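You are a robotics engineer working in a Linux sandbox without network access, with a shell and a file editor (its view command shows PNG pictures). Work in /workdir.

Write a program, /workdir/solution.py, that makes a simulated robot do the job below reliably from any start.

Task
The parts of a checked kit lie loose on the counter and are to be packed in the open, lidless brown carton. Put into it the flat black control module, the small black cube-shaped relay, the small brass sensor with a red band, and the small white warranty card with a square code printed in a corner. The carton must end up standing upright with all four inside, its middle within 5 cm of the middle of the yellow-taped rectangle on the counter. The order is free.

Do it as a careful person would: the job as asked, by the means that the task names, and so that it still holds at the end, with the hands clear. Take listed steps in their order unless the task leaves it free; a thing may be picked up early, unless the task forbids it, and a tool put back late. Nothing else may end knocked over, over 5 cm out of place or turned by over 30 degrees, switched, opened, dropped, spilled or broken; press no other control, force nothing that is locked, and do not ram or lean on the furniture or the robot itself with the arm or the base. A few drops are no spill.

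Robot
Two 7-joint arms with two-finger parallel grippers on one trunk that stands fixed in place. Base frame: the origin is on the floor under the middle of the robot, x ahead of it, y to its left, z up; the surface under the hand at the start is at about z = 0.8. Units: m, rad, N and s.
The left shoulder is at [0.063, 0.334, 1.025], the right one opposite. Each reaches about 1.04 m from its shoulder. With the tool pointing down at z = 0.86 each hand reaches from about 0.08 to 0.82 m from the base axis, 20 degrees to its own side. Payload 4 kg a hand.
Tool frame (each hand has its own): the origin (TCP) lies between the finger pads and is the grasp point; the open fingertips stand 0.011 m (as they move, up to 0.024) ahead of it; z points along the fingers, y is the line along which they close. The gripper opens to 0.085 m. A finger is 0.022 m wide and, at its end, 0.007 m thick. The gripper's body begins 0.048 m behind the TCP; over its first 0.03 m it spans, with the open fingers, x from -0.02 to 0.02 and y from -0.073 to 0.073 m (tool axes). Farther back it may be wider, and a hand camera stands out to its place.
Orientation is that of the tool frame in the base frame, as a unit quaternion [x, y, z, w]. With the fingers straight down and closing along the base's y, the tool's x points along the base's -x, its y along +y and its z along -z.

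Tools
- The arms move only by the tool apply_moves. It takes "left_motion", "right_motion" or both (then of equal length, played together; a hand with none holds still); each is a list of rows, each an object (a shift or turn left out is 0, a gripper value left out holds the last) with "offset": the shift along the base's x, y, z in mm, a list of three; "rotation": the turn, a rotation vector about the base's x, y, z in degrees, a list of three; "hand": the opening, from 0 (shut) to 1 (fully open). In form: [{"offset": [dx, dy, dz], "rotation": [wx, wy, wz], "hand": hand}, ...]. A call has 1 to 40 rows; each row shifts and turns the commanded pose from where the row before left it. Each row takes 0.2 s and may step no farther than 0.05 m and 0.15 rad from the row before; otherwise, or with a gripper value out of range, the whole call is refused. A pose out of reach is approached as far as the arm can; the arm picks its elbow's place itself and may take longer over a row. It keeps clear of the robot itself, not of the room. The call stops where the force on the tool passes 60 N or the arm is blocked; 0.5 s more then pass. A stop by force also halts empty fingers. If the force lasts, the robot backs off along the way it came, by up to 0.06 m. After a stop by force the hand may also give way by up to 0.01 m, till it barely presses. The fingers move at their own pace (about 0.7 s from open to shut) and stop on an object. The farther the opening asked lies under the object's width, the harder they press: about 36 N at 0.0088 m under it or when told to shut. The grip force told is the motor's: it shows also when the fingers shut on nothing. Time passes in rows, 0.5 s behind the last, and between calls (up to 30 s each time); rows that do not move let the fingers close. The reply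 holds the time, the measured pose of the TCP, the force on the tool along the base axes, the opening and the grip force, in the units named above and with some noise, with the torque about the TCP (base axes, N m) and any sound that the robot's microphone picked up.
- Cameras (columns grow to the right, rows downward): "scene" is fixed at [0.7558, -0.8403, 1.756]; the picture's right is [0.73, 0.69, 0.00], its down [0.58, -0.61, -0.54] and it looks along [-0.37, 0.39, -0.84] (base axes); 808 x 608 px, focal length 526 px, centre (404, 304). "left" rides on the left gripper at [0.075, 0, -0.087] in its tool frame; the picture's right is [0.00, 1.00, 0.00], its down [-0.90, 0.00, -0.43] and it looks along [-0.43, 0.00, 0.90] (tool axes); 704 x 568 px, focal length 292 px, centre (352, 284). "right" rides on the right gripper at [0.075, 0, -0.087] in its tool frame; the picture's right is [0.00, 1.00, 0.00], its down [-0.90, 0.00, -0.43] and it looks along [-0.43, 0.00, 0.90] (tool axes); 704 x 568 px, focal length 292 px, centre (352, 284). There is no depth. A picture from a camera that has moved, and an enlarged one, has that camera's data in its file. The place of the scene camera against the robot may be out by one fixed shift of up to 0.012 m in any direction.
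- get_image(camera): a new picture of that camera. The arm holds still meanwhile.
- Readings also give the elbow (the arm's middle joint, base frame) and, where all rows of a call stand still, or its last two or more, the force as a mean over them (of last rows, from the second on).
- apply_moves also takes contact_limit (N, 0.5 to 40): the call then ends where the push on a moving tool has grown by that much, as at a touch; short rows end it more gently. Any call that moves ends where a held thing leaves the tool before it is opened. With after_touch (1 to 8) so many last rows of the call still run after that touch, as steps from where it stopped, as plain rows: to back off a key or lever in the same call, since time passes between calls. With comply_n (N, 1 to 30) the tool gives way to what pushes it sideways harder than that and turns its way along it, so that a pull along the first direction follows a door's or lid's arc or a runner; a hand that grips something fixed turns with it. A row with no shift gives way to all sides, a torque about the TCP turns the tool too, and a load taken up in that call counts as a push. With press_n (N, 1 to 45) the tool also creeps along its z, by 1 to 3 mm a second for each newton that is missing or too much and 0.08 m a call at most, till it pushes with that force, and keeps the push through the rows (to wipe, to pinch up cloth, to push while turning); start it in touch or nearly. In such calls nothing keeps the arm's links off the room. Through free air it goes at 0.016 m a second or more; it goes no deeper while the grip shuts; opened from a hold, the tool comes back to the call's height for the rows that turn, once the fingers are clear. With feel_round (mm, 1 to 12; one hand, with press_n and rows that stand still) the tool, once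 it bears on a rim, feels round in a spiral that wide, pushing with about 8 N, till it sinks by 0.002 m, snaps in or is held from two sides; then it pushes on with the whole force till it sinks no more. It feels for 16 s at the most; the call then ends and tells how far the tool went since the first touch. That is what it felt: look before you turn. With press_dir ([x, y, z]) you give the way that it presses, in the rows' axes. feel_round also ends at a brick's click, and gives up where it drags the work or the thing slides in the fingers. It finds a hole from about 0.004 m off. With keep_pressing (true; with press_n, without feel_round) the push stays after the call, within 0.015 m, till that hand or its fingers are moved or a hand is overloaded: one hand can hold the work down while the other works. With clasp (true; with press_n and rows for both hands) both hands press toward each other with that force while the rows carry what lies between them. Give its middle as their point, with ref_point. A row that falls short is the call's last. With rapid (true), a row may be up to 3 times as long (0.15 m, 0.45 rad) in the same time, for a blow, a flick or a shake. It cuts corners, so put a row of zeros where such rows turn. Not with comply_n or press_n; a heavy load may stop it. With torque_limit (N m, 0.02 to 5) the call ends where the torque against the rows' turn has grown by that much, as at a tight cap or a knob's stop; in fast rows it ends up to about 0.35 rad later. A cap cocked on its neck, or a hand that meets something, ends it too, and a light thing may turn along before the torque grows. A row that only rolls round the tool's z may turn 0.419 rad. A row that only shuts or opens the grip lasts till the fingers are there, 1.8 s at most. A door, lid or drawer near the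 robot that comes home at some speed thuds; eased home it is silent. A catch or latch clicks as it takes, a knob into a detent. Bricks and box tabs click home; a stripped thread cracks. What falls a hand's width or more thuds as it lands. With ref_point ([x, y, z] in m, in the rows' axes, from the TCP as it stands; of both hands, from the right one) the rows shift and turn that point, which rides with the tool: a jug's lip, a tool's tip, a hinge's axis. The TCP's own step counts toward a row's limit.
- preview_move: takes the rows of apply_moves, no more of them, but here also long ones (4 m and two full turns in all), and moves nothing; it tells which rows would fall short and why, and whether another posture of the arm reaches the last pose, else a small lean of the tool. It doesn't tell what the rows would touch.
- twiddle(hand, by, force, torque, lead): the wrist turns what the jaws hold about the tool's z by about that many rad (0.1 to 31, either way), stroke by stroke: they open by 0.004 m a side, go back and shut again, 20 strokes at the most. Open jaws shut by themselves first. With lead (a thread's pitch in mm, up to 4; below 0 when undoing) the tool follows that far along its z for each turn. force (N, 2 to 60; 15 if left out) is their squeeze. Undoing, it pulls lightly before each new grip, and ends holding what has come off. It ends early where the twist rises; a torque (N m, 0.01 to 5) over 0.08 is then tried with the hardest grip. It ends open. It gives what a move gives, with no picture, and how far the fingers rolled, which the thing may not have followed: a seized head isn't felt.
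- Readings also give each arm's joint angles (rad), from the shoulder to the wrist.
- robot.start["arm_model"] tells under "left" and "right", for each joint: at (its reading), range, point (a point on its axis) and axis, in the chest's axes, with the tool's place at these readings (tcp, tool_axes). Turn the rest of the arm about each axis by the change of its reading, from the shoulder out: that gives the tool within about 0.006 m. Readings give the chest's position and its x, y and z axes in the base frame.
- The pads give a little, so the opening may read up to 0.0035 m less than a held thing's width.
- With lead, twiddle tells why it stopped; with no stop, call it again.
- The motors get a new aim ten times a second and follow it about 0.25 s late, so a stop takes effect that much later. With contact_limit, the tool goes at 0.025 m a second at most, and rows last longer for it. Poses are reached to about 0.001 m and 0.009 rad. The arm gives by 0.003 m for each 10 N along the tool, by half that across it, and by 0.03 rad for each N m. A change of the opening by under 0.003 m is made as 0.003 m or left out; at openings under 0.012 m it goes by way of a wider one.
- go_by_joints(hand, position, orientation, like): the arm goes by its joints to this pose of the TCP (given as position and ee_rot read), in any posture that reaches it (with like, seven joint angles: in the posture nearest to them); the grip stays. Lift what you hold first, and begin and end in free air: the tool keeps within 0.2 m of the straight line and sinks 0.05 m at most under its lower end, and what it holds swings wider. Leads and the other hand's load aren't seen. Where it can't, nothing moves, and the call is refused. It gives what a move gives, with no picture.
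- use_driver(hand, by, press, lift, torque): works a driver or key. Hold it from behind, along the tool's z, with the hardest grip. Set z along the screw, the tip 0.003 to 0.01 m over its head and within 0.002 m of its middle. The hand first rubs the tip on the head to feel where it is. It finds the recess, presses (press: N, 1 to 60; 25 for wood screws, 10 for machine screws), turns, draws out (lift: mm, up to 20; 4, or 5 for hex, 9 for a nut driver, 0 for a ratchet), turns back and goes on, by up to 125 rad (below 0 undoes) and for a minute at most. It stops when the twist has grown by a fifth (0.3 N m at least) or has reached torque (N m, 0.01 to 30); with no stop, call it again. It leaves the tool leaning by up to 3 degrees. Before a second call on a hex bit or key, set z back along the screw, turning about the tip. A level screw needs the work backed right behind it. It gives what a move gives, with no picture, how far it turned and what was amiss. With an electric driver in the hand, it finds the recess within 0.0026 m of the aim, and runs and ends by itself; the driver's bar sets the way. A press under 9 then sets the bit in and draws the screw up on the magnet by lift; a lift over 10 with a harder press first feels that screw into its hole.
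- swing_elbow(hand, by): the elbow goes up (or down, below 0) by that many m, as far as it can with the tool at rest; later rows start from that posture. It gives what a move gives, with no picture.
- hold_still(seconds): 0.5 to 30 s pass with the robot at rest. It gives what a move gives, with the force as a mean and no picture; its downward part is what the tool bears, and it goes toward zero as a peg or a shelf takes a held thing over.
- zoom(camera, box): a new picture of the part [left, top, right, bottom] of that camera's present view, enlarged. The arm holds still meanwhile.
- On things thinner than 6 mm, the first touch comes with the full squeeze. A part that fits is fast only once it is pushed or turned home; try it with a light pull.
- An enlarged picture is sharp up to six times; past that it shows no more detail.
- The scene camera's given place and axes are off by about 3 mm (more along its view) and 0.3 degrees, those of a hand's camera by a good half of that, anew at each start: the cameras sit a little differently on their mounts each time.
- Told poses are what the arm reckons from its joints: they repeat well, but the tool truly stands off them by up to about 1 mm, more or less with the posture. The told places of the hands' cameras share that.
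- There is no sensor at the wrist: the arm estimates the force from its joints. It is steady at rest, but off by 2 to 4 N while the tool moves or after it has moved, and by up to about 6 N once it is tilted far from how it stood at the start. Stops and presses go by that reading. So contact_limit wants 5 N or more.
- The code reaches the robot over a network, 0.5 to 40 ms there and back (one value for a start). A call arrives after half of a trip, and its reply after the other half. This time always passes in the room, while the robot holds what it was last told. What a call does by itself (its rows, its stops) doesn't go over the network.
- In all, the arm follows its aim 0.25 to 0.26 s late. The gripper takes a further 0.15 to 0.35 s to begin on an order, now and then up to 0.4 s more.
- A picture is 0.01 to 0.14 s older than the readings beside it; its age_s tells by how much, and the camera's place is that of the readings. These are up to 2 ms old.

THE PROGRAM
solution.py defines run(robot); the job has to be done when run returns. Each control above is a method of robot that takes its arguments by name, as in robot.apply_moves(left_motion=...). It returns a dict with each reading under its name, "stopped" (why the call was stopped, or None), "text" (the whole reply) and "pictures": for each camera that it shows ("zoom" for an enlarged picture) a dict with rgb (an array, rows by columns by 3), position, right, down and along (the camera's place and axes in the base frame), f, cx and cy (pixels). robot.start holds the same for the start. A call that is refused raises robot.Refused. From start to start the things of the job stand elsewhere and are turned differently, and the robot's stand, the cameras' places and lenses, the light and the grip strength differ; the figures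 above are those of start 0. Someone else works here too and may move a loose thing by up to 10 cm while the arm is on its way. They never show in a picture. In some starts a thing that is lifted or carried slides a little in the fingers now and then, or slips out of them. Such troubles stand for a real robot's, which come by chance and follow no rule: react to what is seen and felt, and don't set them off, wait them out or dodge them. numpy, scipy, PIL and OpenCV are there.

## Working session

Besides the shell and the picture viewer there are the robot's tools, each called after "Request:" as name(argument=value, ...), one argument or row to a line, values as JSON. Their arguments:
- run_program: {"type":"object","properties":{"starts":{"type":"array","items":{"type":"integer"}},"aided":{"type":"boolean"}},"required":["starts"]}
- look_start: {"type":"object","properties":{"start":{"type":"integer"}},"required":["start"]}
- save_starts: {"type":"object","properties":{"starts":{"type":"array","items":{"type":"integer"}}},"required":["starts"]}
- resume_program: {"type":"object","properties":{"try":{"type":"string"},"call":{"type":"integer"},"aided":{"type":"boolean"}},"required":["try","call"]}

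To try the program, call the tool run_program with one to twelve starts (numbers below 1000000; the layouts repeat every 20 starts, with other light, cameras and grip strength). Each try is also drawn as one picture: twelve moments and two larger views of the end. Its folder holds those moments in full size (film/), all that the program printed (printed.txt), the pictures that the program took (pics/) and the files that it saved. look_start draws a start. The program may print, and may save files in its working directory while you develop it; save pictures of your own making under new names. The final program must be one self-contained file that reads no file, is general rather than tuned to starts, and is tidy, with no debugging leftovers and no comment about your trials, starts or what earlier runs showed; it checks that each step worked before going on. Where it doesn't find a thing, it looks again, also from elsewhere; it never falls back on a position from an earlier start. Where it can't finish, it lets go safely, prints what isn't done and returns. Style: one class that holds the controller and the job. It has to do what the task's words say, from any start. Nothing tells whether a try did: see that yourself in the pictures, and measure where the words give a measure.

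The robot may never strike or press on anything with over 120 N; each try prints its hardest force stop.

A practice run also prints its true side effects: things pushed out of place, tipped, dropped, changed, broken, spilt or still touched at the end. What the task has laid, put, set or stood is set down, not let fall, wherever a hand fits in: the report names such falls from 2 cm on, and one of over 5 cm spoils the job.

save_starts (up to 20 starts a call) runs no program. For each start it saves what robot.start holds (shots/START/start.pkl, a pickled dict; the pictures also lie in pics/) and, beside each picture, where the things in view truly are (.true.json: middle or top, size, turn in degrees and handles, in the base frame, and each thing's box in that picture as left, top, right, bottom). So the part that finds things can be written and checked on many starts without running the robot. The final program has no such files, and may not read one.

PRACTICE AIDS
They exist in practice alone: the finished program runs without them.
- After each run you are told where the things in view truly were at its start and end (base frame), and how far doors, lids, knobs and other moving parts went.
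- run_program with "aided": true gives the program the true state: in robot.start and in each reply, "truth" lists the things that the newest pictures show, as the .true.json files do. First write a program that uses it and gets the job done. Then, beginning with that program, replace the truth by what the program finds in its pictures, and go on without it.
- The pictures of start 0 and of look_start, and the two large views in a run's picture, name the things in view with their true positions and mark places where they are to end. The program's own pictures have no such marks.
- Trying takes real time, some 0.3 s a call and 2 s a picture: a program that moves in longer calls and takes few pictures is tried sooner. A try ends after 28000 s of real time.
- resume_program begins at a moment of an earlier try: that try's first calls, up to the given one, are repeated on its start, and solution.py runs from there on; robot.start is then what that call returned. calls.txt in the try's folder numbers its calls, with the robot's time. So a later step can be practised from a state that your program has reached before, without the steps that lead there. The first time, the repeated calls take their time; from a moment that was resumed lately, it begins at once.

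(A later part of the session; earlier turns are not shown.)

```bash
cd /workdir && sed -n 1,420p solution.py
```

```text
"""Packs the kit into the carton and stands the carton in the taped rectangle.

The right arm does the work and its camera does the looking. A thing's place is (x, y, yaw). A tool pose is
(x, y, z, yaw, lean x, lean y): fingers straight down, turned by yaw, then tilted toward the lean vector by its length.
"""
from collections import Counter, namedtuple
from contextlib import suppress
from itertools import product

import cv2
import numpy as np
from scipy import ndimage
from scipy.spatial.transform import Rotation

TOP = 0.8          # height of the counter
FLOOR = 0.004      # thickness of the carton's floor
WALL = 0.003       # thickness of the carton's walls
OPEN = 0.085       # widest opening of the jaws
CARRY = 0.945      # tool height at which a held part clears the carton
ROOM = 0.007       # clearance wanted around the hand
HOVER = 0.045      # distance from which a part is seen once more before it is taken
MARGIN = 0.016     # how much wider than a part the jaws come down
RELEASE = 0.011    # how far the jaws open to let go in the carton
EDGE = -0.011      # the counter's edge, from the middle of the rule that runs along it
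DEPTH = 0.55       # how far from that edge the counter is clear of the wall and the window frame
OVERHANG = 0.031   # how far the card is slid over the edge
PRESS_AT = 0.015   # how far behind the card's middle the fingertips press on it
TRIES = 6          # attempts at each step
WORK_AREA = (0.2, -0.85), (0.85, 0.2)
PARTS = ('sensor', 'relay', 'module')

Shape = namedtuple('Shape', 'size plane least terms')
Thing = namedtuple('Thing', 'shape place base score')
View = namedtuple('View', 'camera rgb clear')
Load = namedtuple('Load', 'name points yaw least')
Grid = namedtuple('Grid', 'x y low cell')


class Setback(Exception):
    """A step did not work out."""


def unit(angle):
    return np.array([np.cos(angle), np.sin(angle)])


def wrap(angle, period=2 * np.pi):
    return (angle + period / 2) % period - period / 2


def ramp(value, low, high):
    return np.clip((value - low) / (high - low), 0, 1)


def to_base(place, x, y):
    """Base coordinates of a point given in a thing's own frame."""
    c, s = unit(place[2])
    return place[0] + c * x - s * y, place[1] + s * x + c * y


def to_own(place, x, y):
    """A thing's own coordinates of a point given in the base frame."""
    c, s = unit(place[2])
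    return c * (x - place[0]) + s * (y - place[1]), c * (y - place[1]) - s * (x - place[0])


def outside(thing, x, y):
    """How far points lie outside a thing's footprint; below zero within it."""
    u, v = to_own(thing.place, x, y)
    if thing.shape is TUB:
        return np.hypot(u, v) - TUB.size[0] / 2
    du, dv = np.abs(u) - thing.shape.size[0] / 2, np.abs(v) - thing.shape.size[1] / 2
    return np.hypot(np.maximum(du, 0), np.maximum(dv, 0)) + np.minimum(np.maximum(du, dv), 0)


def around(thing, distance):
    """The area that reaches so far from a thing's middle, as two corners."""
    return thing.place[:2] - distance, thing.place[:2] + distance


def grid_over(low, high, cell):
    """Square cells over the part of the counter between two corners."""
    x, y = (np.arange(a, b, cell, dtype=np.float32) for a, b in zip(low, high))
    return Grid(*np.meshgrid(x, y, indexing='ij'), np.array(low, float), cell)


def apart(thing, other):
    return np.hypot(*(thing.place - other.place)[:2])


def top_of(thing):
    return thing.base + thing.shape.size[2]


def clearance(beside, above):
    """The least distance from a solid of points that lie so far beside it and so far above its top."""
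    return (np.hypot(np.maximum(beside, 0), np.maximum(above, 0)) + np.minimum(np.maximum(beside, above), 0)).min()


def tool_axes(pose):
    tilt, turn = Rotation.from_rotvec([pose[5], -pose[4], 0]), Rotation.from_rotvec([0, 0, pose[3]])
    return (tilt * turn).as_matrix() * [-1, 1, -1]


def raised(pose, height):
    return pose + [0, 0, height, 0, 0, 0]


def loft(*sections):
    """Points that fill a solid given by cross-sections (z, x0, x1, y0, y1; mm)."""
    points = []
    for a, b in zip(sections, sections[1:]):
        for z, x0, x1, y0, y1 in np.linspace(a, b, 2 + int(abs(b[0] - a[0]) / 6)):
            points += product(np.linspace(x0, x1, 2 + int((x1 - x0) / 8)),
                              np.linspace(y0, y1, 2 + int((y1 - y0) / 8)), [z])
    return np.array(points) / 1000


def points_of(thing):
    """Points that fill a thing's bounding box, in the base frame."""
    x, y, z = np.multiply(thing.shape.size, (500, 500, 1000))
    points = loft((0, -x, x, -y, y), (z, -x, x, -y, y))
    return np.c_[(*to_base(thing.place, points[:, 0], points[:, 1]), points[:, 2] + thing.base)]


def tip_reach(gap):
    """How far the fingertips stand ahead of the tool's origin."""
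    return np.interp(gap, [0, 0.02, 0.035, 0.051, 0.07, OPEN], [0.0245, 0.0243, 0.023, 0.0203, 0.016, 0.0115])


def jaws(gap):
    """The pads, links and palm of the gripper, each as points in the tool frame."""
    g, tip = gap * 500, tip_reach(gap) * 1000
    knuckle, span = np.interp(g, [0, 21, 42], [-63, -74, -88]), np.interp(g, [0, 21, 42], [62, 68, 69])
    pad = loft((tip, -11, 11, g, g + 7), (tip - 6, -11, 11, g, g + 13), (tip - 39, -11, 11, g, g + 13))
    links = loft((tip - 39, -14, 14, g, g + 32), (knuckle, -20, 20, 10, span), (-100, -20, 20, 10, 45))
    palm = loft((-56, -20, 20, -35, 35), (-100, -20, 20, -45, 45))
    return [pad, links, pad * [1, -1, 1], links * [1, -1, 1], palm]


def hand_points(gap):
    """The whole hand with its cameras, as points in the tool frame."""
    return np.vstack(jaws(gap) + [loft((-83, -55, 98, -22, 22), (-120, -55, 98, -22, 22)),
                                  loft((-100, -38, 38, -42, 42), (-137, -42, 77, -45, 45))])


def term(cue, *boxes):
    """A cue that is expected on boxes (x0, x1, y0, y1; mm, own frame), as its name and sample points."""
    points = []
    for x0, x1, y0, y1 in boxes:
        most = 24 if x0 == x1 or y0 == y1 else 6
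        counts = [int(min(most, 1 + span / 2)) for span in (x1 - x0, y1 - y0)]
        points += product(np.linspace(x0, x1, counts[0]), np.linspace(y0, y1, counts[1]))
    return cue, np.array(points) / 1000


def ring(cue, radius, start=0, end=360):
    return cue, unit(np.radians(np.linspace(start, end, 24))).T * radius / 1000


def outline(x0, x1, y0, y1):
    """The four straight edges of a rectangle."""
    return ([term('edge x', (x, x, y0 + 2, y1 - 2)) for x in (x0, x1)]
            + [term('edge y', (x0 + 2, x1 - 2, y, y)) for y in (y0, y1)])


def sides(cue, x, y, width):
    """A cue along each side of a centred rectangle with half sizes x and y, in a band that reaches inward."""
    return [term(cue, box) for box in ((-x, width - x, -y, y), (x - width, x, -y, y),
                                       (-x, x, -y, width - y), (-x, x, y - width, y))]


def black_block(length, width, height, least):
    x, y = length / 2, width / 2
    return Shape((length / 1000, width / 1000, height / 1000), height / 1000, least,
                 outline(-x, x, -y, y) + [term('black', (3 - x, x - 3, 3 - y, y - 3))])


# The ways each thing can lie: its size, the height at which it is matched, the least score and what it looks like.
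TUB = Shape((0.076, 0.076, 0.087), 0.086, 0.55,
            [ring('edge y' if a % 180 else 'edge x', 37, a - 20, a + 20) for a in range(0, 360, 90)]
            + [ring('white', 35.5), ring('not red', 30)])
SHAPES = {
    'carton': [Shape((0.2, 0.13, 0.088), 0.088, 0.62, outline(-99.5, 99.5, -64.5, 64.5) + sides('brown', 95, 60, 8))],
    'tape': [Shape((0.25, 0.18, 0.0), 0.0005, 0.6,
                   sides('brass', 123, 88, 6) + outline(-125, 125, -90, 90) + outline(-115, 115, -80, 80))],
    'rule': [Shape((0.022, 0.4, 0.0), 0.0, 0.5,
                   [term('edge x', (x, x, -200, 200)) for x in (-11, 11)]
                   + [term('teal', (-8, 8, -200, 200)), term('black', (15, 25, -200, 200))])],
    'tub': [TUB],
    'card': [Shape((0.105, 0.075, 0.001), 0.0, 0.62,
                   outline(-52.5, 52.5, -37.5, 37.5) + [term('white', (-48, 48, -33, 33))]
                   + sides('not white', 60, 45, 3))],
    'module': [black_block(88, 70, 26, 0.58), black_block(88, 26, 70, 0.7), black_block(70, 26, 88, 0.7)],
    'relay': [Shape((0.028, 0.037, 0.026), 0.026, 0.58,
                    outline(-14, 14, -18.5, 7) + [term('black', (-11, 11, -16, 4)), term('brass', (-6, 6, 10, 16))]),
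              Shape((0.028, 0.026, 0.037), 0.026, 0.53,
                    outline(-14, 14, -13, 13)
                    + [term('black', (x - 3, x + 3, y - 3, y + 3)) for x, y in product((-9, 9), (-8, 8))]
                    + [term('brass', (x - 2, x + 2, y - 1, y + 1)) for x, y in ((-8, 0), (8, 0), (0, -8), (0, 8))])],
    'sensor': [Shape((0.021, 0.044, 0.018), 0.01, 0.58,
                     [term('red', (-5, 5, 4, 11)), term('not red', (-14, -11, 4, 12), (11, 14, 4, 12)),
                      term('not red', (-6, 6, 17, 22)), term('not red', (-7, 7, -8, -2)),
                      term('brass', (-8, 8, -4, -1)), term('brass', (-3, 3, -20, -8)),
                      term('not brass', (-9, -4, 17, 23), (4, 9, 17, 23)),
                      term('edge x', (-7.5, -7.5, 4, 10), (7.5, 7.5, 4, 10)),
                      term('edge x', (-5, -5, -20, -8), (5, 5, -20, -8)),
                      term('edge x', (-1.5, -1.5, 16, 21), (1.5, 1.5, 16, 21)),
                      term('edge y', (-10, -7, -6, -6), (7, 10, -6, -6), (-2, 2, -22, -22))])],
}

# Where each part is held along its own y, and where it goes: along and across the carton from its middle.
HOLD = {'sensor': -0.003, 'relay': -0.004, 'module': 0.0}
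SLOT = {'sensor': (0.055, -0.028), 'relay': (0.055, 0.028), 'module': (-0.025, 0.0), 'card': (-0.02, 0.0)}


class Packer:
    """The controller and the job."""

    def __init__(self, robot):
        self.robot = robot
        self.now = robot.start
        arm = robot.start['arm_model']['right']
        joints = np.array(arm['point'])
        self.shoulder = joints[1] + robot.start['chest position']
        self.hand_length = np.linalg.norm(arm['tcp'] - joints[5])
        self.reach = np.linalg.norm(joints[3] - joints[1]) + np.linalg.norm(joints[5] - joints[3]) - 0.02
        self.camera_shift = np.zeros(3)
        self.counter_colour = np.ones(3, np.float32)
        self.area = np.array(WORK_AREA)
        self.things = {}
        self.doubted = {}
        self.missed = []
        self.packed = set()
        self.clutter = None
        self.load = None

    # ------------------------------------------------------------------ moving

    def azimuth(self, point):
        return np.arctan2(point[1] - self.shoulder[1], point[0] - self.shoulder[0])

    def pose(self):
        """The measured tool pose, with the yaw unwound by the last joint."""
        position = self.now['right_position']
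        _, y, z = Rotation.from_quat(self.now['right_ee_rot']).as_matrix().T
        flat = max(np.hypot(z[0], z[1]), 1e-9)
        lean = z[:2] / flat * np.arctan2(flat, -z[2])
        y = Rotation.from_rotvec([-lean[1], lean[0], 0]).apply(y)
        rough = self.azimuth(position) + np.pi + self.now['right_joint angles'][6]
        return np.array([*position, rough + wrap(np.arctan2(-y[0], y[1]) - rough), *lean])

    def twist(self, point, yaw):
        """How far a yaw turns the last joint from the middle of its range."""
        return yaw - self.azimuth(point) - np.pi + 0.2

    def handy(self, point, yaw, period=np.pi):
        """The yaw, give or take whole periods, that leaves the last joint the most room."""
        twist = self.twist(point, yaw)
        return yaw - twist + wrap(twist, period)

    def wrist(self, pose):
        return pose[:3] - self.hand_length * tool_axes(pose)[:, 2]

    def in_reach(self, pose):
        return 0.27 < np.linalg.norm(self.wrist(pose) - self.shoulder) < self.reach

    def reachable(self, point, yaw, lean=(0, 0)):
        """A pose at the point, leaning outward or inward no more than it takes to bring it in reach."""
        outward = unit(self.azimuth(point))
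        poses = (np.array([*point, yaw, *(lean + sign * extra * outward)])
                 for extra in np.arange(0, 0.7, 0.01) for sign in (1, -1))
        return next(filter(self.in_reach, poses), np.array([*point, yaw, *lean]))

    def move(self, *poses, step=0.04, turn=0.12, gap=None, **options):
        """Goes through the poses in straight lines; returns why it was stopped, if it was."""
        path = [self.pose()]
        for goal in poses:
            change = goal - path[-1]
            size = max(np.linalg.norm(change[:3]) / step, (abs(change[3]) + np.linalg.norm(change[4:])) / turn)
            path += list(np.linspace(path[-1], goal, int(size) + 2)[1:])
        rows = [{'offset': (1000 * (b - a)[:3]).tolist(),
                 'rotation': Rotation.from_matrix(tool_axes(b) @ tool_axes(a).T).as_rotvec(degrees=True).tolist()}
                for a, b in zip(path, path[1:])]
        if gap is not None:
            rows[0]['hand'] = float(min(gap / OPEN, 1))
        if not options:
            rows += [{}, {}]
        for first in range(0, len(rows), 40):
            self.now = self.robot.apply_moves(right_motion=rows[first:first + 40], **options)
            if self.now['stopped']:
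                break
        return self.now['stopped']

    def go(self, *poses, **options):
        """A move that has to arrive, with whatever is held still in the jaws."""
        stopped = self.move(*poses, **options)
        self.check_hold()
        if stopped or np.linalg.norm((self.pose() - poses[-1])[:3]) > 0.01:
            raise Setback(f'the hand did not arrive ({stopped})')

    def travel(self, pose, gap=None):
        """Goes to a pose above the things on the counter, straight up at first if the hand is low."""
        here = self.pose()
        way = [self.reachable((*here[:2], CARRY), here[3], here[4:])] if here[2] < CARRY - 0.015 else []
        self.go(*way, pose, gap=gap, step=0.04 if self.load is None else 0.03)
        if self.unwind():
            self.go(pose)

    def unwind(self):
        """Turns the shoulder back to face the wrist: with the upper arm upright it drifts round toward its stop."""
        pose, joints = self.pose(), self.now['right_joint angles']
        facing = self.azimuth(self.wrist(pose))
        if joints[1] > 0.35 or abs(joints[0] - facing) < 0.5:
            return False
        self.move(self.reachable((*pose[:2], max(pose[2], 1.02)), pose[3], pose[4:]))
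        with suppress(self.robot.Refused):
            self.now = self.robot.go_by_joints(
                hand='right', position=self.now['right_position'], orientation=self.now['right_ee_rot'],
                like=[float(facing), abs(joints[1]), 0.0, *joints[3:]])
        return True

    def touch_down(self, pose, slow=0.02):
        """Lowers the hand toward a pose till it touches; returns the height that was left to go."""
        if self.pose()[2] < pose[2] + slow or not self.move(raised(pose, slow), step=0.005, contact_limit=8):
            self.move(pose, step=0.002, contact_limit=5)
        return self.pose()[2] - pose[2]

    def grip(self, gap):
        self.now = self.robot.apply_moves(right_motion=[{'hand': float(min(gap / OPEN, 1))}])
        return self.now['right_finger_gap']

    def take(self, name, least, most):
        """Shuts the jaws on a thing whose width lies between two bounds, and notes how it lies in the tool frame."""
        gap = self.grip(0)
        if not least < gap < most:
            self.grip(gap + 0.014)
            raise Setback(f'the jaws shut to {1000 * gap:.1f} mm, which is not the {name}')
        pose, thing = self.pose(), self.things[name]
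        points = (points_of(thing) - pose[:3]) @ tool_axes(pose)
        self.load = Load(name, points, thing.place[2] - pose[3], min(least, 0.5 * gap))

    def check_hold(self):
        """Notices a thing that has left the jaws."""
        if self.load is None:
            return
        if self.now['stopped']:
            self.grip(0)
        if self.now['right_finger_gap'] < self.load.least:
            raise Setback(f'the {self.unload()} slipped out of the jaws')

    def unload(self):
        """Expects the load below the hand from now on, and returns its name."""
        name, points, yaw, _ = self.load
        pose, thing = self.pose(), self.things[name]
        middle = pose[:3] + tool_axes(pose) @ points.mean(axis=0)
        self.note(name, thing._replace(place=np.r_[middle[:2], pose[3] + yaw]))
        self.load = None
        return name

    def release(self, gap):
        self.unload()
        self.grip(gap)

    def let_go(self):
        """Sets down whatever is held, right below the hand, and lifts the hand clear."""
        if self.load is not None:
            pose = self.pose()
            lowest = (self.load.points @ tool_axes(pose).T)[:, 2].min()
            self.touch_down(raised(pose, TOP - 0.004 - lowest - pose[2]))
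            self.release(self.now['right_finger_gap'] + 0.014)
        pose = self.pose()
        self.move(self.reachable((*pose[:2], max(pose[2], 0.98)), pose[3], pose[4:]), step=0.02)
        self.unwind()

    def park_left_arm(self):
        shift = (np.array([0.4, 0.3, 1.15]) - self.now['left_position']) * 1000 / 14
        self.now = self.robot.apply_moves(left_motion=[{'offset': shift.tolist(), 'rotation': [0, 0, -3]}] * 14)

    # ------------------------------------------------------------------ seeing

    @staticmethod
    def pixels(camera, x, y, z):
        """Column and row at which a camera shows points of the base frame."""
        offset = [value - np.float32(origin) for value, origin in zip((x, y, z), camera['position'])]
        right, down, along = (sum(np.float32(a) * b for a, b in zip(camera[axis], offset))
                              for axis in ('right', 'down', 'along'))
        scale = camera['f'] / np.maximum(along, 0.005)
        return np.float32(right * scale + camera['cx']), np.float32(down * scale + camera['cy'])

    def look(self):
        """A picture of the hand camera, with a mask of what the hand and its load leave clear."""
        camera = dict(self.robot.get_image(camera='right')['pictures']['right'])
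        pose = self.pose()
        axes = tool_axes(pose)
        clear = np.pad(np.ones(np.subtract(camera['rgb'].shape[:2], 2), np.uint8), 1)
        for solid in jaws(self.now['right_finger_gap']) + ([self.load.points] if self.load else []):
            shown = np.stack(self.pixels(camera, *(solid @ axes.T + pose[:3]).T), axis=1)
            cv2.fillConvexPoly(clear, cv2.convexHull(np.int32(shown)), 0)
        camera['position'] = camera['position'] + axes @ self.camera_shift
        return View(camera, camera['rgb'], cv2.erode(clear, np.ones((19, 19), np.uint8)))

    def look_at(self, point, yaw, offsets, height):
        """Views of a point from above, with the tool at these offsets along and across its yaw, short of the wall."""
        views = []
        for offset in offsets:
            x, y = to_base((*point[:2], yaw), *offset)
            x = min(x, self.area[1, 0] - 0.105)
            self.travel(self.reachable((x, y, height), yaw), gap=None if self.load else OPEN)
            views.append(self.look())
        return views

    def flatten(self, view, grid, z, carton=None):
        """A view laid on the level plane at height z, and where nothing hides that plane."""
        u, v = self.pixels(view.camera, grid.x, grid.y, np.float32(z))
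        rgb = cv2.remap(view.rgb, u, v, cv2.INTER_LINEAR, borderMode=cv2.BORDER_REPLICATE)
        clear = cv2.remap(view.clear, u, v, cv2.INTER_NEAREST) > 0
        if carton:
            clear &= ~self.behind_walls(carton, view.camera['position'], grid, z)
        return rgb.astype(np.float32) / self.counter_colour, clear
```

```bash
cd /workdir && sed -n 420,720p solution.py
```

```text
        return rgb.astype(np.float32) / self.counter_colour, clear

    @staticmethod
    def behind_walls(carton, eye, grid, z):
        """The cells at height z that the carton's walls hide from an eye."""
        share = np.float32(max(top_of(carton) - z, 0) / (eye[2] - z))
        own = to_own(np.float32(carton.place), grid.x, grid.y)
        enter, leave, inside = 0, 1, True
        for p, e, size in zip(own, to_own(carton.place, eye[0], eye[1]), carton.shape.size):
            way = (np.float32(e) - p) * share + 1e-9
            a, b = (-size / 2 - 0.003 - p) / way, (size / 2 + 0.003 - p) / way
            enter, leave = np.maximum(enter, np.minimum(a, b)), np.minimum(leave, np.maximum(a, b))
            inside = inside & (np.maximum(np.abs(p), np.abs(p + way)) < size / 2 - 0.004)
        return (enter < leave) & ~inside

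    def balance(self, views):
        """Takes the counter's colour as the grey that all other colours are measured by."""
        grid = grid_over((0.36, -0.7), (0.7, 0.05), 0.005)
        seen = [rgb[clear] for rgb, clear in (self.flatten(view, grid, TOP) for view in views)]
        self.counter_colour = self.counter_colour * np.median(np.concatenate(seen), axis=0)

    @staticmethod
    def colour_cue(name, rgb):
        r, g, b = rgb[..., 0], rgb[..., 1], rgb[..., 2]
        if name == 'red':
            return ramp((r - 1.5 * g + 0.5 * b) / (r + 0.2), 0.15, 0.35)
        if name == 'brass':
            return ramp((np.minimum(r, g) - b) / (g + 0.3), 0.08, 0.28)
        if name == 'brown':
            return ramp((r - b) / (r + 0.3), 0.08, 0.2) * ramp(r, 0.4, 0.8)
        if name == 'teal':
            return ramp((np.minimum(g, b) - r) / (g + 0.3), -0.02, 0.08) * ramp(g, 1.4, 2.0)
        if name == 'white':
            return ramp(np.minimum(r, b), 1.6, 2.2)
        return ramp(g, 2.6, 1.8) * ramp((r - b) / (r + 0.3), 0.3, 0.18)

    def cue_maps(self, views, grid, shape, base):
        """The cues that a shape asks for on its plane, averaged over the views that show each cell.

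        Edges are kept as the cosine and sine of twice their direction, so that texture and parallax cancel out.
        """
        z = base + shape.plane
        carton = None if shape is SHAPES['carton'][0] else self.things.get('carton')
        colours = {cue.split()[-1] for cue, _ in shape.terms if not cue.startswith('edge')}
        maps = {name: np.zeros(grid.x.shape, np.float32) for name in colours | {'cos', 'sin'}}
        total = np.zeros(grid.x.shape, np.float32)
        for view in views:
            rgb, clear = self.flatten(view, grid, z, carton)
            if not clear.any():
                continue
            eye = np.float32(view.camera['position'])
            weight = clear * (0.09 / ((grid.x - eye[0]) ** 2 + (grid.y - eye[1]) ** 2 + (eye[2] - z) ** 2)) ** 2
            level = np.log(cv2.GaussianBlur(rgb, (0, 0), max(0.6, 0.0006 / grid.cell)) + 0.3)
            gx = cv2.Sobel(level, cv2.CV_32F, 0, 1, scale=0.001 / 8 / grid.cell)
            gy = cv2.Sobel(level, cv2.CV_32F, 1, 0, scale=0.001 / 8 / grid.cell)
            xx, yy, xy = (cv2.transform(a, np.full((1, 3), 1 / 3)) for a in (gx * gx, gy * gy, gx * gy))
            strength = weight / (xx + yy + (0.03 if grid.cell < 0.0015 else 0.018) ** 2)
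            maps['cos'] += (xx - yy) * strength
            maps['sin'] += 2 * xy * strength
            for name in colours:
                maps[name] += weight * self.colour_cue(name, rgb)
            total += weight
        maps = {name: values / np.maximum(total, 1e-6) for name, values in maps.items()}
        maps.update({'not ' + name: (total > 0) - maps[name] for name in colours})
        maps['blind'] = (total == 0).astype(np.float32)
        return maps

    @staticmethod
    def match(maps, grid, shape, allowed, yaws):
        """For each allowed cell, the best place of a shape centred there and its score.

        The score is the geometric mean of the shape's terms, so all of them have to show. Unseen cells count a little.
        """
        cells = np.flatnonzero(allowed)
        best, best_yaw = np.zeros(len(cells)), np.zeros(len(cells))
        for yaw in yaws:
            across = np.float32(np.cos(2 * yaw)) * maps['cos'] + np.float32(np.sin(2 * yaw)) * maps['sin']
            alive, total = np.arange(len(cells)), np.zeros(len(cells))
            for cue, points in shape.terms:
                values = {'edge x': across, 'edge y': -across}[cue] if cue.startswith('edge') else maps[cue]
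                di, dj = np.rint(np.array(to_base((0, 0, yaw), *points.T)) / grid.cell).astype(int)
                index = cells[alive, None] + di * grid.x.shape[1] + dj
                value = (values + 0.3 * maps['blind']).take(index, mode='clip').mean(axis=1)
                total[alive] += np.log(np.maximum(value, 0) + 0.05)
                if len(alive) > 3000:
                    alive = alive[value > 0.03]
            score = np.exp(total[alive] / len(shape.terms)) - 0.05
            better = score > best[alive]
            best[alive[better]], best_yaw[alive[better]] = score[better], yaw
        return np.c_[grid.x.flat[cells], grid.y.flat[cells], best_yaw], best

    def refine(self, views, thing, play=0.005, turn=0.1):
        """The best fit of a thing close to where it is thought to be."""
        shape, place = thing.shape, thing.place
        radius = max(np.hypot(*points.T).max() for _, points in shape.terms)
        grid = grid_over(*around(thing, radius + play + 0.004), 0.0005 if radius < 0.1 else 0.001)
        allowed = np.hypot(grid.x - place[0], grid.y - place[1]) <= play
        yaws = place[2] + np.linspace(-turn, turn, 2 * int(turn * max(radius, 0.04) / 0.001) + 1)
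        places, scores = self.match(self.cue_maps(views, grid, shape, thing.base), grid, shape, allowed, yaws)
        weights = np.maximum(scores - 0.97 * scores.max(), 0) + 1e-12
        return thing._replace(place=np.average(places, axis=0, weights=weights), score=scores.max())

    def best_fits(self, views, name, shape, area, base):
        """The best few fits of a shape whose middle lies in an area, given by two corners; the best comes first."""
        low, high = area
        radius = max(np.hypot(*points.T).max() for _, points in shape.terms)
        border = radius + 0.004
        grid = grid_over(np.subtract(low, border), np.add(high, border), 0.0015 if radius < 0.04 else 0.002)
        maps = self.cue_maps(views, grid, shape, base)
        allowed = (grid.x > low[0]) & (grid.x < high[0]) & (grid.y > low[1]) & (grid.y < high[1])
        allowed &= (np.indices(allowed.shape).sum(axis=0) % 2 == 0) & ((maps['blind'] == 0) | (radius > 0.1))
        if base > TOP:
            allowed &= outside(self.things['carton'], grid.x, grid.y) < -0.008
        step = min(0.17, 0.005 / radius)
        span = {'relay': np.pi, 'sensor': np.pi, 'rule': 0.3, 'tub': step}.get(name, np.pi / 2)
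        places, scores = self.match(maps, grid, shape, allowed, np.arange(-span, span, step))
        fits = []
        while len(fits) < 4 and scores.size and scores.max() > 0.1:
            place = places[scores.argmax()]
            fits.append(self.refine(views, Thing(shape, place, base, 0), turn=step))
            scores[np.hypot(*(places[:, :2] - place[:2]).T) < 0.012] = 0
        return sorted(fits, key=lambda fit: -fit.score)

    def find(self, views, name, area=None, base=TOP, leniency=0.0):
        """Searches the views for a thing and notes where it is; None if it does not show."""
        for shape in SHAPES[name]:
            for fit in self.best_fits(views, name, shape, area or self.area, base):
                if fit.score > shape.least - leniency:
                    return self.note(name, fit)
        return None

    def note(self, name, thing):
        """Keeps a thing's new place. The carton keeps its two ends apart and takes its contents along."""
        if name == 'carton':
            old = self.things.get(name)
            yaw = old.place[2] if old else np.pi / 2
            thing = thing._replace(place=np.r_[thing.place[:2], yaw + wrap(thing.place[2] - yaw, np.pi)])
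            for other in self.packed & set(self.things):
                place = self.things[other].place
                moved = np.r_[to_base(thing.place, *to_own(old.place, *place[:2])), place[2] + thing.place[2] - yaw]
                self.things[other] = self.things[other]._replace(place=moved)
        self.things[name] = thing
        return thing

    def confirm(self, name):
        """Looks once more from where the hand stands: a thing has to fit its place as well as any place around it.

        Glare can spoil this one view, so a place that it put in doubt stands if a new search has found the same.
        """
        known = self.things[name]
        if name in self.doubted and apart(self.doubted.pop(name), known) < 0.005:
            return True
        views = [self.look()]
        fit = self.refine(views, known, play=0.009)
        rivals = self.best_fits(views, name, known.shape, around(known, min(known.shape.size[0], 0.11)), known.base)
        if fit.score < max([0.33] + [rival.score - 0.06 for rival in rivals]) or apart(fit, known) > 0.008:
            self.doubted[name] = known
        return name not in self.doubted

    def survey(self, yaw=0.5 * np.pi):
        """Views of the whole work area, taken in two passes along the counter."""
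        spots = [(0.36, y) for y in (-0.32, -0.5, -0.68)] + [(0.62, y) for y in np.linspace(-0.68, 0.04, 5)]
        spots += [(0.36, 0.04), (0.36, -0.14)]
        return self.look_at((0, 0), yaw, [to_own((0, 0, yaw), *spot) for spot in spots], 1.06)

    def leads(self, name):
        """Where a thing is worth a close look: at its last place, then at the best fits from all over the counter."""
        if name in self.things:
            yield self.things[name]
        for yaw in (1.5 * np.pi, 0.5 * np.pi):
            views = self.survey(yaw)
            fits = [fit for shape in SHAPES[name] for fit in self.best_fits(views, name, shape, self.area, TOP)
                    if fit.score > shape.least - 0.1]
            while fits:
                best = max(fits, key=lambda fit: fit.score - fit.shape.least)
                yield best
                fits = [fit for fit in fits if apart(fit, best) > 0.05]

    def locate(self, name):
        """Finds a thing anew, from close by."""
        for lead in self.leads(name):
            yaw = self.handy(lead.place, lead.place[2] + np.pi / 2)
            height = 0.97 if lead.shape.size[0] < 0.15 else 1.03
            views = self.look_at(lead.place, yaw, [(0.0, 0.07), (0.0, -0.07), (0.08, 0.0)], height)
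            if self.find(views, name, around(lead, 0.14)):
                return self.things[name]
        raise Setback(f'the {name} is not to be seen')

    def calibrate(self, views):
        """Measures by the tape how the camera sits on the hand, and corrects a survey's views by it.

        The error in height shows in the tape's size; the error across changes sign when the hand turns half round.
        """
        tape = self.things['tape']
        looks = [self.look_at(tape.place, yaw, [(0.02, 0.05)], 1.03) for yaw in (0.5 * np.pi, 1.5 * np.pi)]
        pairs = [[self.refine(look, tape._replace(base=TOP + rise), play=0.018, turn=0.02) for look in looks]
                 for rise in np.linspace(-0.012, 0.012, 13)]
        scores = np.array([(a.score + b.score) / 2 for a, b in pairs])
        if min(fit.score for fit in pairs[scores.argmax()]) > tape.shape.least:
            shift = np.average([[*(b.place - a.place)[:2] / 2, TOP - a.base] for a, b in pairs],
                               axis=0, weights=np.maximum(scores - 0.9 * scores.max(), 0))
            self.camera_shift += shift @ tool_axes([0, 0, 0, 0.5 * np.pi, 0, 0])
            for view in views:
                view.camera['position'] += shift

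    def map_clutter(self, views):
        """Maps how far each cell is from things that are not part of the job, by what no view shows as counter."""
        grid = grid_over(self.area[0], self.area[1] + 0.1, 0.003)
        seen, bare = np.zeros(grid.x.shape), np.zeros(grid.x.shape)
        for view in views:
            rgb, clear = self.flatten(view, grid, TOP, self.things['carton'])
            bright = rgb.max(axis=2)
            seen += clear
            bare += clear & (bright < 1.9) & (np.ptp(rgb, axis=2) < 0.4 * bright + 0.15)
        taken = (seen > 0) & (bare == 0) & (to_own(self.things['rule'].place, grid.x, grid.y)[0] > 0.02)
        for name, thing in self.things.items():
            distance = outside(thing, grid.x, grid.y)
            taken &= np.abs(distance + 0.006) > 0.012 if name == 'tape' else distance > 0.012
        distance = ndimage.distance_transform_edt(~ndimage.binary_opening(taken)) * grid.cell
        self.clutter = lambda x, y: ndimage.map_coordinates(
            distance, (np.array([x, y]) - grid.low[:, None]) / grid.cell, order=1, mode='nearest')

    def inspect(self):
        """Looks into the carton from above and notes where it stands and what lies in it.

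        In the walls' shade the card looks like cardboard: once let go in there, it is out only if it shows outside.
        """
        for _ in range(3):
            known = self.things['carton']
            yaw = self.handy(known.place, known.place[2] + np.pi / 2)
            views = self.look_at(known.place, yaw, [(0.05, 0.04), (0.05, -0.04)], 1.0)
            carton = self.find(views, 'carton', around(known, 0.12)) or self.locate('carton')
            if apart(carton, known) < 0.025:
                break
        area = around(carton, 0.11)
        holds_card = self.shows_card(views) or ('card' in self.packed and not self.find(self.survey(), 'card'))
        covered = self.packed | {'card'} if holds_card else set()
        self.packed = covered | {name for name in set(PARTS) - covered
                                 if any(self.find(views, name, area, base, 0.13 * (name in self.packed))
                                        for base in (TOP + FLOOR, TOP + FLOOR + SHAPES['module'][0].size[2]))}

    def shows_card(self, views):
        """Whether a good part of a card's area shows in the carton, both paler and brighter than the cardboard."""
        carton = self.things['carton']
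        grid = grid_over(*around(carton, 0.12), 0.002)
        areas = []
        for view in views:
            rgb, clear = self.flatten(view, grid, TOP + 0.04, carton)
            within = rgb[clear & (outside(carton, grid.x, grid.y) < -0.004)]
            brown = self.colour_cue('brown', within) > 0.8
            cardboard = np.median(within[brown, 2]) if brown.any() else 1
            areas.append(np.sum(~brown & (within[:, 2] > 1.35 * cardboard)) * grid.cell ** 2)
        return np.mean(areas) > 0.3 * np.prod(SHAPES['card'][0].size[:2])

    # ------------------------------------------------------------------ planning

    def choose(self, options, penalty):
        """Of options (cost, pose, ...), the one in reach that costs least with its penalty added."""
        best, least = None, np.inf
        for cost, pose, *rest in sorted(options, key=lambda option: option[0]):
            if cost >= least:
                break
            if abs(self.twist(pose, pose[3])) < 2.3 and self.in_reach(pose):
                cost += penalty(pose, *rest)
                if cost < least:
                    best, least = (pose, *rest), cost
        if best is None:
            raise Setback('the arm does not reach')
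        return best

    def room(self, points, names):
        """The clearance of points from the named things."""
        x, y, z = points[points[:, 2] < points[:, 2].min() + 0.11].T
        things = [self.things[name] for name in names if name in self.things]
        return min((clearance(outside(thing, x, y), z - top_of(thing)) for thing in things), default=1.0)

    def in_the_way(self, name):
        """The things that stand on the counter besides this one."""
        return [other for other in PARTS + ('carton', 'tub') if other != name and other not in self.packed]

    def plan_grasp(self, name):
        """The pose that takes a part with room for the hand, the width there, and whether the carton is too close."""
        thing = self.things[name]
        size = thing.shape.size
        options, hands = [], {}
        for side in (0, 1):
            width = size[side]
            if width > OPEN - 0.01:
                continue
            hands[width] = hand_points(min(width + MARGIN, OPEN))
            pads = np.vstack([jaws(gap)[finger] for gap in (width, min(width + MARGIN, OPEN)) for finger in (0, 2)])
            middle = np.r_[to_base(thing.place, 0, HOLD[name] * (1 - side)), max(size[2] / 2, size[2] - 0.015)]
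            for half, swivel, pitch, roll in product(range(-1, 4), (0, -0.3, 0.3) if width < 0.04 else (0,),
                                                     np.linspace(-0.52, 0.52, 13), np.linspace(-0.26, 0.26, 7)):
                yaw = wrap(thing.place[2] + (1 - side) * np.pi / 2, np.pi) + half * np.pi + swivel
                pose = np.r_[middle + [0, 0, thing.base], yaw, to_base((0, 0, yaw), pitch, roll)]
                axes = tool_axes(pose)
                short = max(0, (middle[2] + (pads @ axes[2]).min() - 0.003) / axes[2, 2])
                pose[:3] -= short * axes[:, 2]
                cost = 0.5 * (width > min(size[:2])) + 1.2 * abs(swivel) + 0.5 * abs(pitch) + 1.5 * abs(roll)
                cost += 0.03 * abs(self.twist(pose, yaw)) + 500 * max(0, short + 0.002 - tip_reach(width))
```

```bash
cd /workdir && sed -n 720,990p solution.py
```

```text
                cost += 0.03 * abs(self.twist(pose, yaw)) + 500 * max(0, short + 0.002 - tip_reach(width))
                options.append((cost, pose, width))

        def swept(pose, width):
            return np.vstack([hands[width] - [0, 0, back] for back in (0, HOVER)]) @ tool_axes(pose).T + pose[:3]

        def penalty(pose, width):
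            points = swept(pose, width)
            low = points[points[:, 2] < TOP + 0.03]
            brush = ramp(self.clutter(low[:, 0], low[:, 1]), ROOM, 0).mean() if len(low) else 0
            misses = sum(np.linalg.norm((pose - missed)[:2]) < 0.025 and abs(wrap(pose[3] - missed[3], np.pi)) < 0.2
                         for missed in self.missed)
            cramped = max(0, ROOM - self.room(points, self.in_the_way(name)))
            return 150 * cramped + 20 * max(0, points[:, 0].max() - self.area[1, 0]) + 3 * brush + 0.4 * misses

        pose, width = self.choose(options, penalty)
        return pose, width, self.room(swept(pose, width), ['carton']) < 0.002

    def plan_place(self):
        """The pose that sets the load down in the carton: near its slot, with little to drop and room for the hand."""
        name, load = self.load.name, self.load.points
        carton = self.things['carton']
        hand = hand_points(self.now['right_finger_gap'] + RELEASE)
        others = self.packed - {name, 'card'}
        flat = name == 'card'
        options = []
        for half, pitch, roll in product(range(-2, 4), (0, -0.17, 0.17, -0.35, 0.35),
                                         np.linspace(-0.8, 0.8, 33) if flat else np.linspace(-0.35, 0.35, 9)):
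            yaw = carton.place[2] + (0 if flat else np.pi / 2) + half * np.pi
            if abs(self.twist(carton.place, yaw)) > 2.3:
                continue
            turn = np.r_[yaw, to_base((0, 0, yaw), pitch, roll)]
            held = load @ tool_axes([0, 0, 0, *turn]).T
            middle, lowest = held.mean(axis=0), held[:, 2].min()
            cost = 25 * (middle[2] - lowest) + 0.3 * abs(pitch) + 0.02 * abs(yaw - self.pose()[3])
            for u, v in product(np.linspace(-0.06, 0.06, 25), np.linspace(-0.035, 0.035, 11)):
                pose = np.r_[to_base(carton.place, u, v) - middle[:2], TOP + FLOOR - lowest, turn]
                options.append((cost + 10 * np.hypot(u - SLOT[name][0], v - SLOT[name][1]), pose))

        def penalty(pose):
            axes = tool_axes(pose)
            x, y, z = (load @ axes.T + pose[:3]).T
            stacked = max([0] + [np.max(top_of(other) - z[outside(other, x, y) < 0.003], initial=0)
                                 for other in map(self.things.get, others)])
            pose[2] += stacked
            points = hand @ axes.T + pose[:3]
            room = min(self.room(points, others) + 0.004, -WALL - 0.005 - outside(carton, x, y).max(),
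                       clearance(-WALL - outside(carton, *points[:, :2].T), points[:, 2] - top_of(carton)))
            return 150 * max(0, ROOM - room) + (stacked < 0.01 if flat else stacked > 0)

        return self.choose(options, penalty)[0]

    def spot_away_from(self, name):
        """A free place for the carton nearby that leaves room around a part."""
        carton = self.things['carton']
        loose = np.vstack([points_of(self.things[other]) for other in self.in_the_way('carton') + ['card']
                           if other in self.things and other not in self.packed])

        def merit(place):
            moved = carton._replace(place=place)
            x, y, _ = points_of(moved).T
            free = min(outside(moved, loose[:, 0], loose[:, 1]).min(), self.clutter(x, y).min(),
                       to_own(self.things['rule'].place, *place[:2])[0] - 0.07)
            return 5 * min(free, 0.015) + min(outside(moved, *self.things[name].place[:2]), 0.09)

        return max((carton.place + np.r_[way * unit(angle), 0] for way in (0.04, 0.07, 0.1, 0.14, 0.19)
                    for angle in np.linspace(0, 2 * np.pi, 16, endpoint=False)), key=merit)

    # ------------------------------------------------------------------ the job

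    def prepare(self):
        """Finds the things of the job and what stands around them."""
        self.unwind()
        views = self.survey()
        self.balance(views)
        for name in ('carton', 'tape'):
            if not self.find(views, name):
                self.locate(name)
        self.calibrate(views)
        for name in ('carton', 'tape'):
            self.find(views, name, around(self.things[name], 0.02))
        x, y, _ = self.things['tape'].place
        strip = (0.1, y - 0.003), (x, y + 0.003)
        rule = self.find(views, 'rule', strip) or self.find(self.survey(1.5 * np.pi), 'rule', strip)
        if not rule:
            raise Setback("the counter's edge is not to be seen")
        self.area[:, 0] = rule.place[0] + EDGE + [-0.01, DEPTH]
        for name in PARTS + ('card', 'tub'):
            self.find(views, name)
        self.map_clutter(views)

    def pack_part(self, name):
        thing = self.locate(name)
        if outside(self.things['carton'], *thing.place[:2]) < 0:
            self.packed.add(name)
            return
        pose, width, hemmed_in = self.plan_grasp(name)
        if hemmed_in:
            self.carry_carton(self.spot_away_from(name))
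            return
        hover = self.reachable(pose[:3] - HOVER * tool_axes(pose)[:, 2], pose[3], pose[4:])
        self.travel(self.reachable((*hover[:2], CARRY), hover[3], hover[4:]), gap=width + MARGIN)
        self.go(hover, step=0.005, contact_limit=10)
        if not self.confirm(name):
            raise Setback(f'the {name} is no longer where it was')
        try:
            self.move(pose, step=0.005, contact_limit=8)
            if self.pose()[2] > pose[2] + 0.004:
                raise Setback(f'the fingers met something on their way to the {name}')
            self.take(name, width - 0.008, width + 0.004)
        except Setback:
            self.missed.append(pose)
            raise
        self.go(self.reachable((*pose[:2], CARRY), pose[3], pose[4:]), step=0.02)
        self.put_in_carton()

    def put_in_carton(self):
        """Brings the load over the carton, makes sure that it is still there, and sets the load down in it."""
        name = self.load.name
        for _ in range(4):
            pose = self.plan_place()
            height = max(CARRY, pose[2] + 0.075) + 0.015
            self.travel(self.reachable((*pose[:2], height), pose[3], pose[4:]))
            if not self.confirm('carton'):
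                self.locate('carton')
                continue
            self.go(self.reachable((*pose[:2], height - 0.015), pose[3], pose[4:]))
            left = self.touch_down(raised(pose, -0.002 if name == 'card' else -0.006))
            self.check_hold()
            if left < 0.022:
                if name != 'card':
                    self.move(raised(self.pose(), 0.001 + 0.008 * np.hypot(*pose[4:])))
                self.release(self.now['right_finger_gap'] + RELEASE)
                self.packed.add(name)
                self.go(self.reachable((*pose[:2], height), pose[3], pose[4:]), step=0.015)
                return
        raise Setback(f'the {name} does not go down into the carton')

    def carry_carton(self, goal):
        """Pinches the long wall on the robot's side and sets the carton down at a place, coming from that side."""
        carton = self.things['carton']
        wall = 0, (carton.shape.size[1] - WALL) / 2
        turn = goal[2] - carton.place[2]
        yaw = self.handy(carton.place, carton.place[2] + turn / 2) - turn / 2
        self.travel(self.reachable((*to_base(carton.place, *wall), 0.97), yaw), gap=0.035)
        if not self.confirm('carton'):
            raise Setback('the carton is no longer where it was')
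        pinch = self.reachable((*to_base(carton.place, *wall), top_of(carton) - 0.03 + tip_reach(0)), yaw)
        if self.touch_down(pinch, slow=0) > 0.004:
            raise Setback("the fingers met something on their way to the carton's wall")
        self.take('carton', 0.001, 0.006)
        end = self.reachable((*to_base(goal, *wall), pinch[2]), yaw + turn)
        way = np.hypot(*(end - pinch)[:2])
        self.go(raised(pinch, 0.04), step=0.008)
        self.go(raised(end, 0.04) - [min(0.05, way / 4), 0, 0, 0, 0, 0], raised(end, 0.04), step=0.02, turn=0.08)
        self.touch_down(raised(end, -0.006))
        self.check_hold()
        self.release(0.03)
        self.go(self.reachable((*end[:2], 0.97), end[3]), step=0.02)

    def carton_goal(self):
        """The middle of the rectangle, with the carton's length along the rectangle's."""
        x, y, yaw = self.things['tape'].place
        return np.array([x, y, np.pi / 2 + wrap(yaw - np.pi / 2, np.pi)])

    def slide_card(self, card, along):
        """Presses two fingertips on the card and draws it to the counter's edge, squaring it on the way."""
        rule = self.things['rule'].place
        turn = wrap(card.place[2] - rule[2] - np.pi / 2, np.pi)
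        hand = hand_points(0.051)
        options = [(abs(swivel) + 20 * (PRESS_AT - back),
                    np.r_[card.place[:2] + back * unit(rule[2] + turn), TOP + tip_reach(0.051),
                          np.pi + rule[2] + turn + swivel, 0, 0])
                   for back in (PRESS_AT, 0, -0.02) for swivel in (0, -0.4, 0.4, -0.8, 0.8)]
        start, = self.choose(options, lambda pose: 150 * max(0, ROOM - self.room(
            hand @ tool_axes(pose).T + pose[:3], self.in_the_way('card'))))
        self.travel(self.reachable((*start[:2], CARRY), start[3]), gap=0.051)
        self.go(raised(start, 0.07), step=0.005, contact_limit=10)
        if not self.confirm('card'):
            raise Setback('the card is no longer where it was')
        if self.touch_down(raised(start, -0.008)) > 0.014:
            raise Setback('the fingers met something on their way to the card')
        self.now = self.robot.apply_moves(right_motion=[{}] * 3, press_n=8)
        inward = EDGE - OVERHANG + card.shape.size[1] / 2
        end = np.r_[to_base(rule, inward + PRESS_AT, along), self.pose()[2], start[3] - turn, 0, 0]
        self.move(end, step=0.008, turn=0.04, press_n=8)
        self.note('card', card._replace(place=np.r_[to_base(rule, inward, along), rule[2] + np.pi / 2]))
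        self.move(raised(self.pose(), 0.01), step=0.005)

    def pack_card(self):
        """Slides the card over the counter's edge, takes it there by its faces and lays it in the carton."""
        rule = self.things['rule'].place
        for _ in range(4):
            card = self.locate('card')
            inward, along = to_own(rule, *card.place[:2])
            overhang = EDGE + card.shape.size[1] / 2 - inward
            turn = wrap(card.place[2] - rule[2] - np.pi / 2, np.pi)
            if overhang > OVERHANG - 0.008 and abs(turn) < 0.12:
                break
            self.slide_card(card, np.clip(along, -0.1, 0.06))
        else:
            raise Setback("the card does not come to the counter's edge")

        def level(inward, z):
            return np.r_[to_base(rule, inward, along), z, rule[2] + np.pi / 2, np.pi / 2 * unit(rule[2])]

        self.travel(level(EDGE - 0.09, 0.93), gap=0.035)
        self.go(level(EDGE - 0.09, TOP))
        self.go(level(EDGE - 0.03, TOP), step=0.005, contact_limit=8)
        try:
            self.take('card', 0.0006, 0.004)
            self.go(level(EDGE - 0.03, TOP + 0.018), step=0.01)
        except Setback:
            self.move(level(EDGE - 0.09, self.pose()[2]), step=0.01)
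            raise
        self.go(level(EDGE + 0.12, 0.95), step=0.03)
        self.put_in_carton()

    def to_do(self):
        """What is not done, in the order of doing: the card goes on top, unless it lies where the carton is to go."""
        steps = [name for name in PARTS + ('card',) if name not in self.packed]
        if 'carton' not in self.things or 'tape' not in self.things:
            return steps + ['carton']
        goal = self.things['carton']._replace(place=self.carton_goal())
        if apart(self.things['carton'], goal) > 0.02:
            card = self.things.get('card')
            waits = 'card' in steps and not (card and outside(goal, *card.place[:2]) < 0.06)
            steps.insert(len(steps) - waits, 'carton')
        return steps

    def attempt(self, action, *arguments):
        """Runs a step; after a setback it says so and gets the hand free and clear."""
        try:
            action(*arguments)
            return True
        except (Setback, self.robot.Refused) as trouble:
            print(f'Setback: {trouble}.')
        try:
            self.let_go()
        except self.robot.Refused as refusal:
            print(f'The hand could not be drawn back: {refusal}')
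        return False

    def run(self):
        tries = Counter()
        ready = self.attempt(self.park_left_arm) and any(self.attempt(self.prepare) for _ in range(3))
        while ready:
            steps = [step for step in self.to_do() if tries[step] < TRIES]
            if not steps:
                break
            step = min((step for step in steps if step in PARTS), key=lambda part: tries[part] // 2, default=steps[0])
            tries[step] += 1
            if step == 'carton':
                self.attempt(self.carry_carton, self.carton_goal())
            elif step == 'card':
                self.attempt(self.pack_card)
            else:
                self.attempt(self.pack_part, step)
            self.attempt(self.inspect)
        for step in self.to_do():
            print('Not done: the carton is not in the rectangle.' if step == 'carton' else
                  f'Not done: the {step} is not in the carton.')
        if not self.to_do():
            print('All four are in the carton, and it stands in the rectangle.')


def run(robot):
    Packer(robot).run()
```

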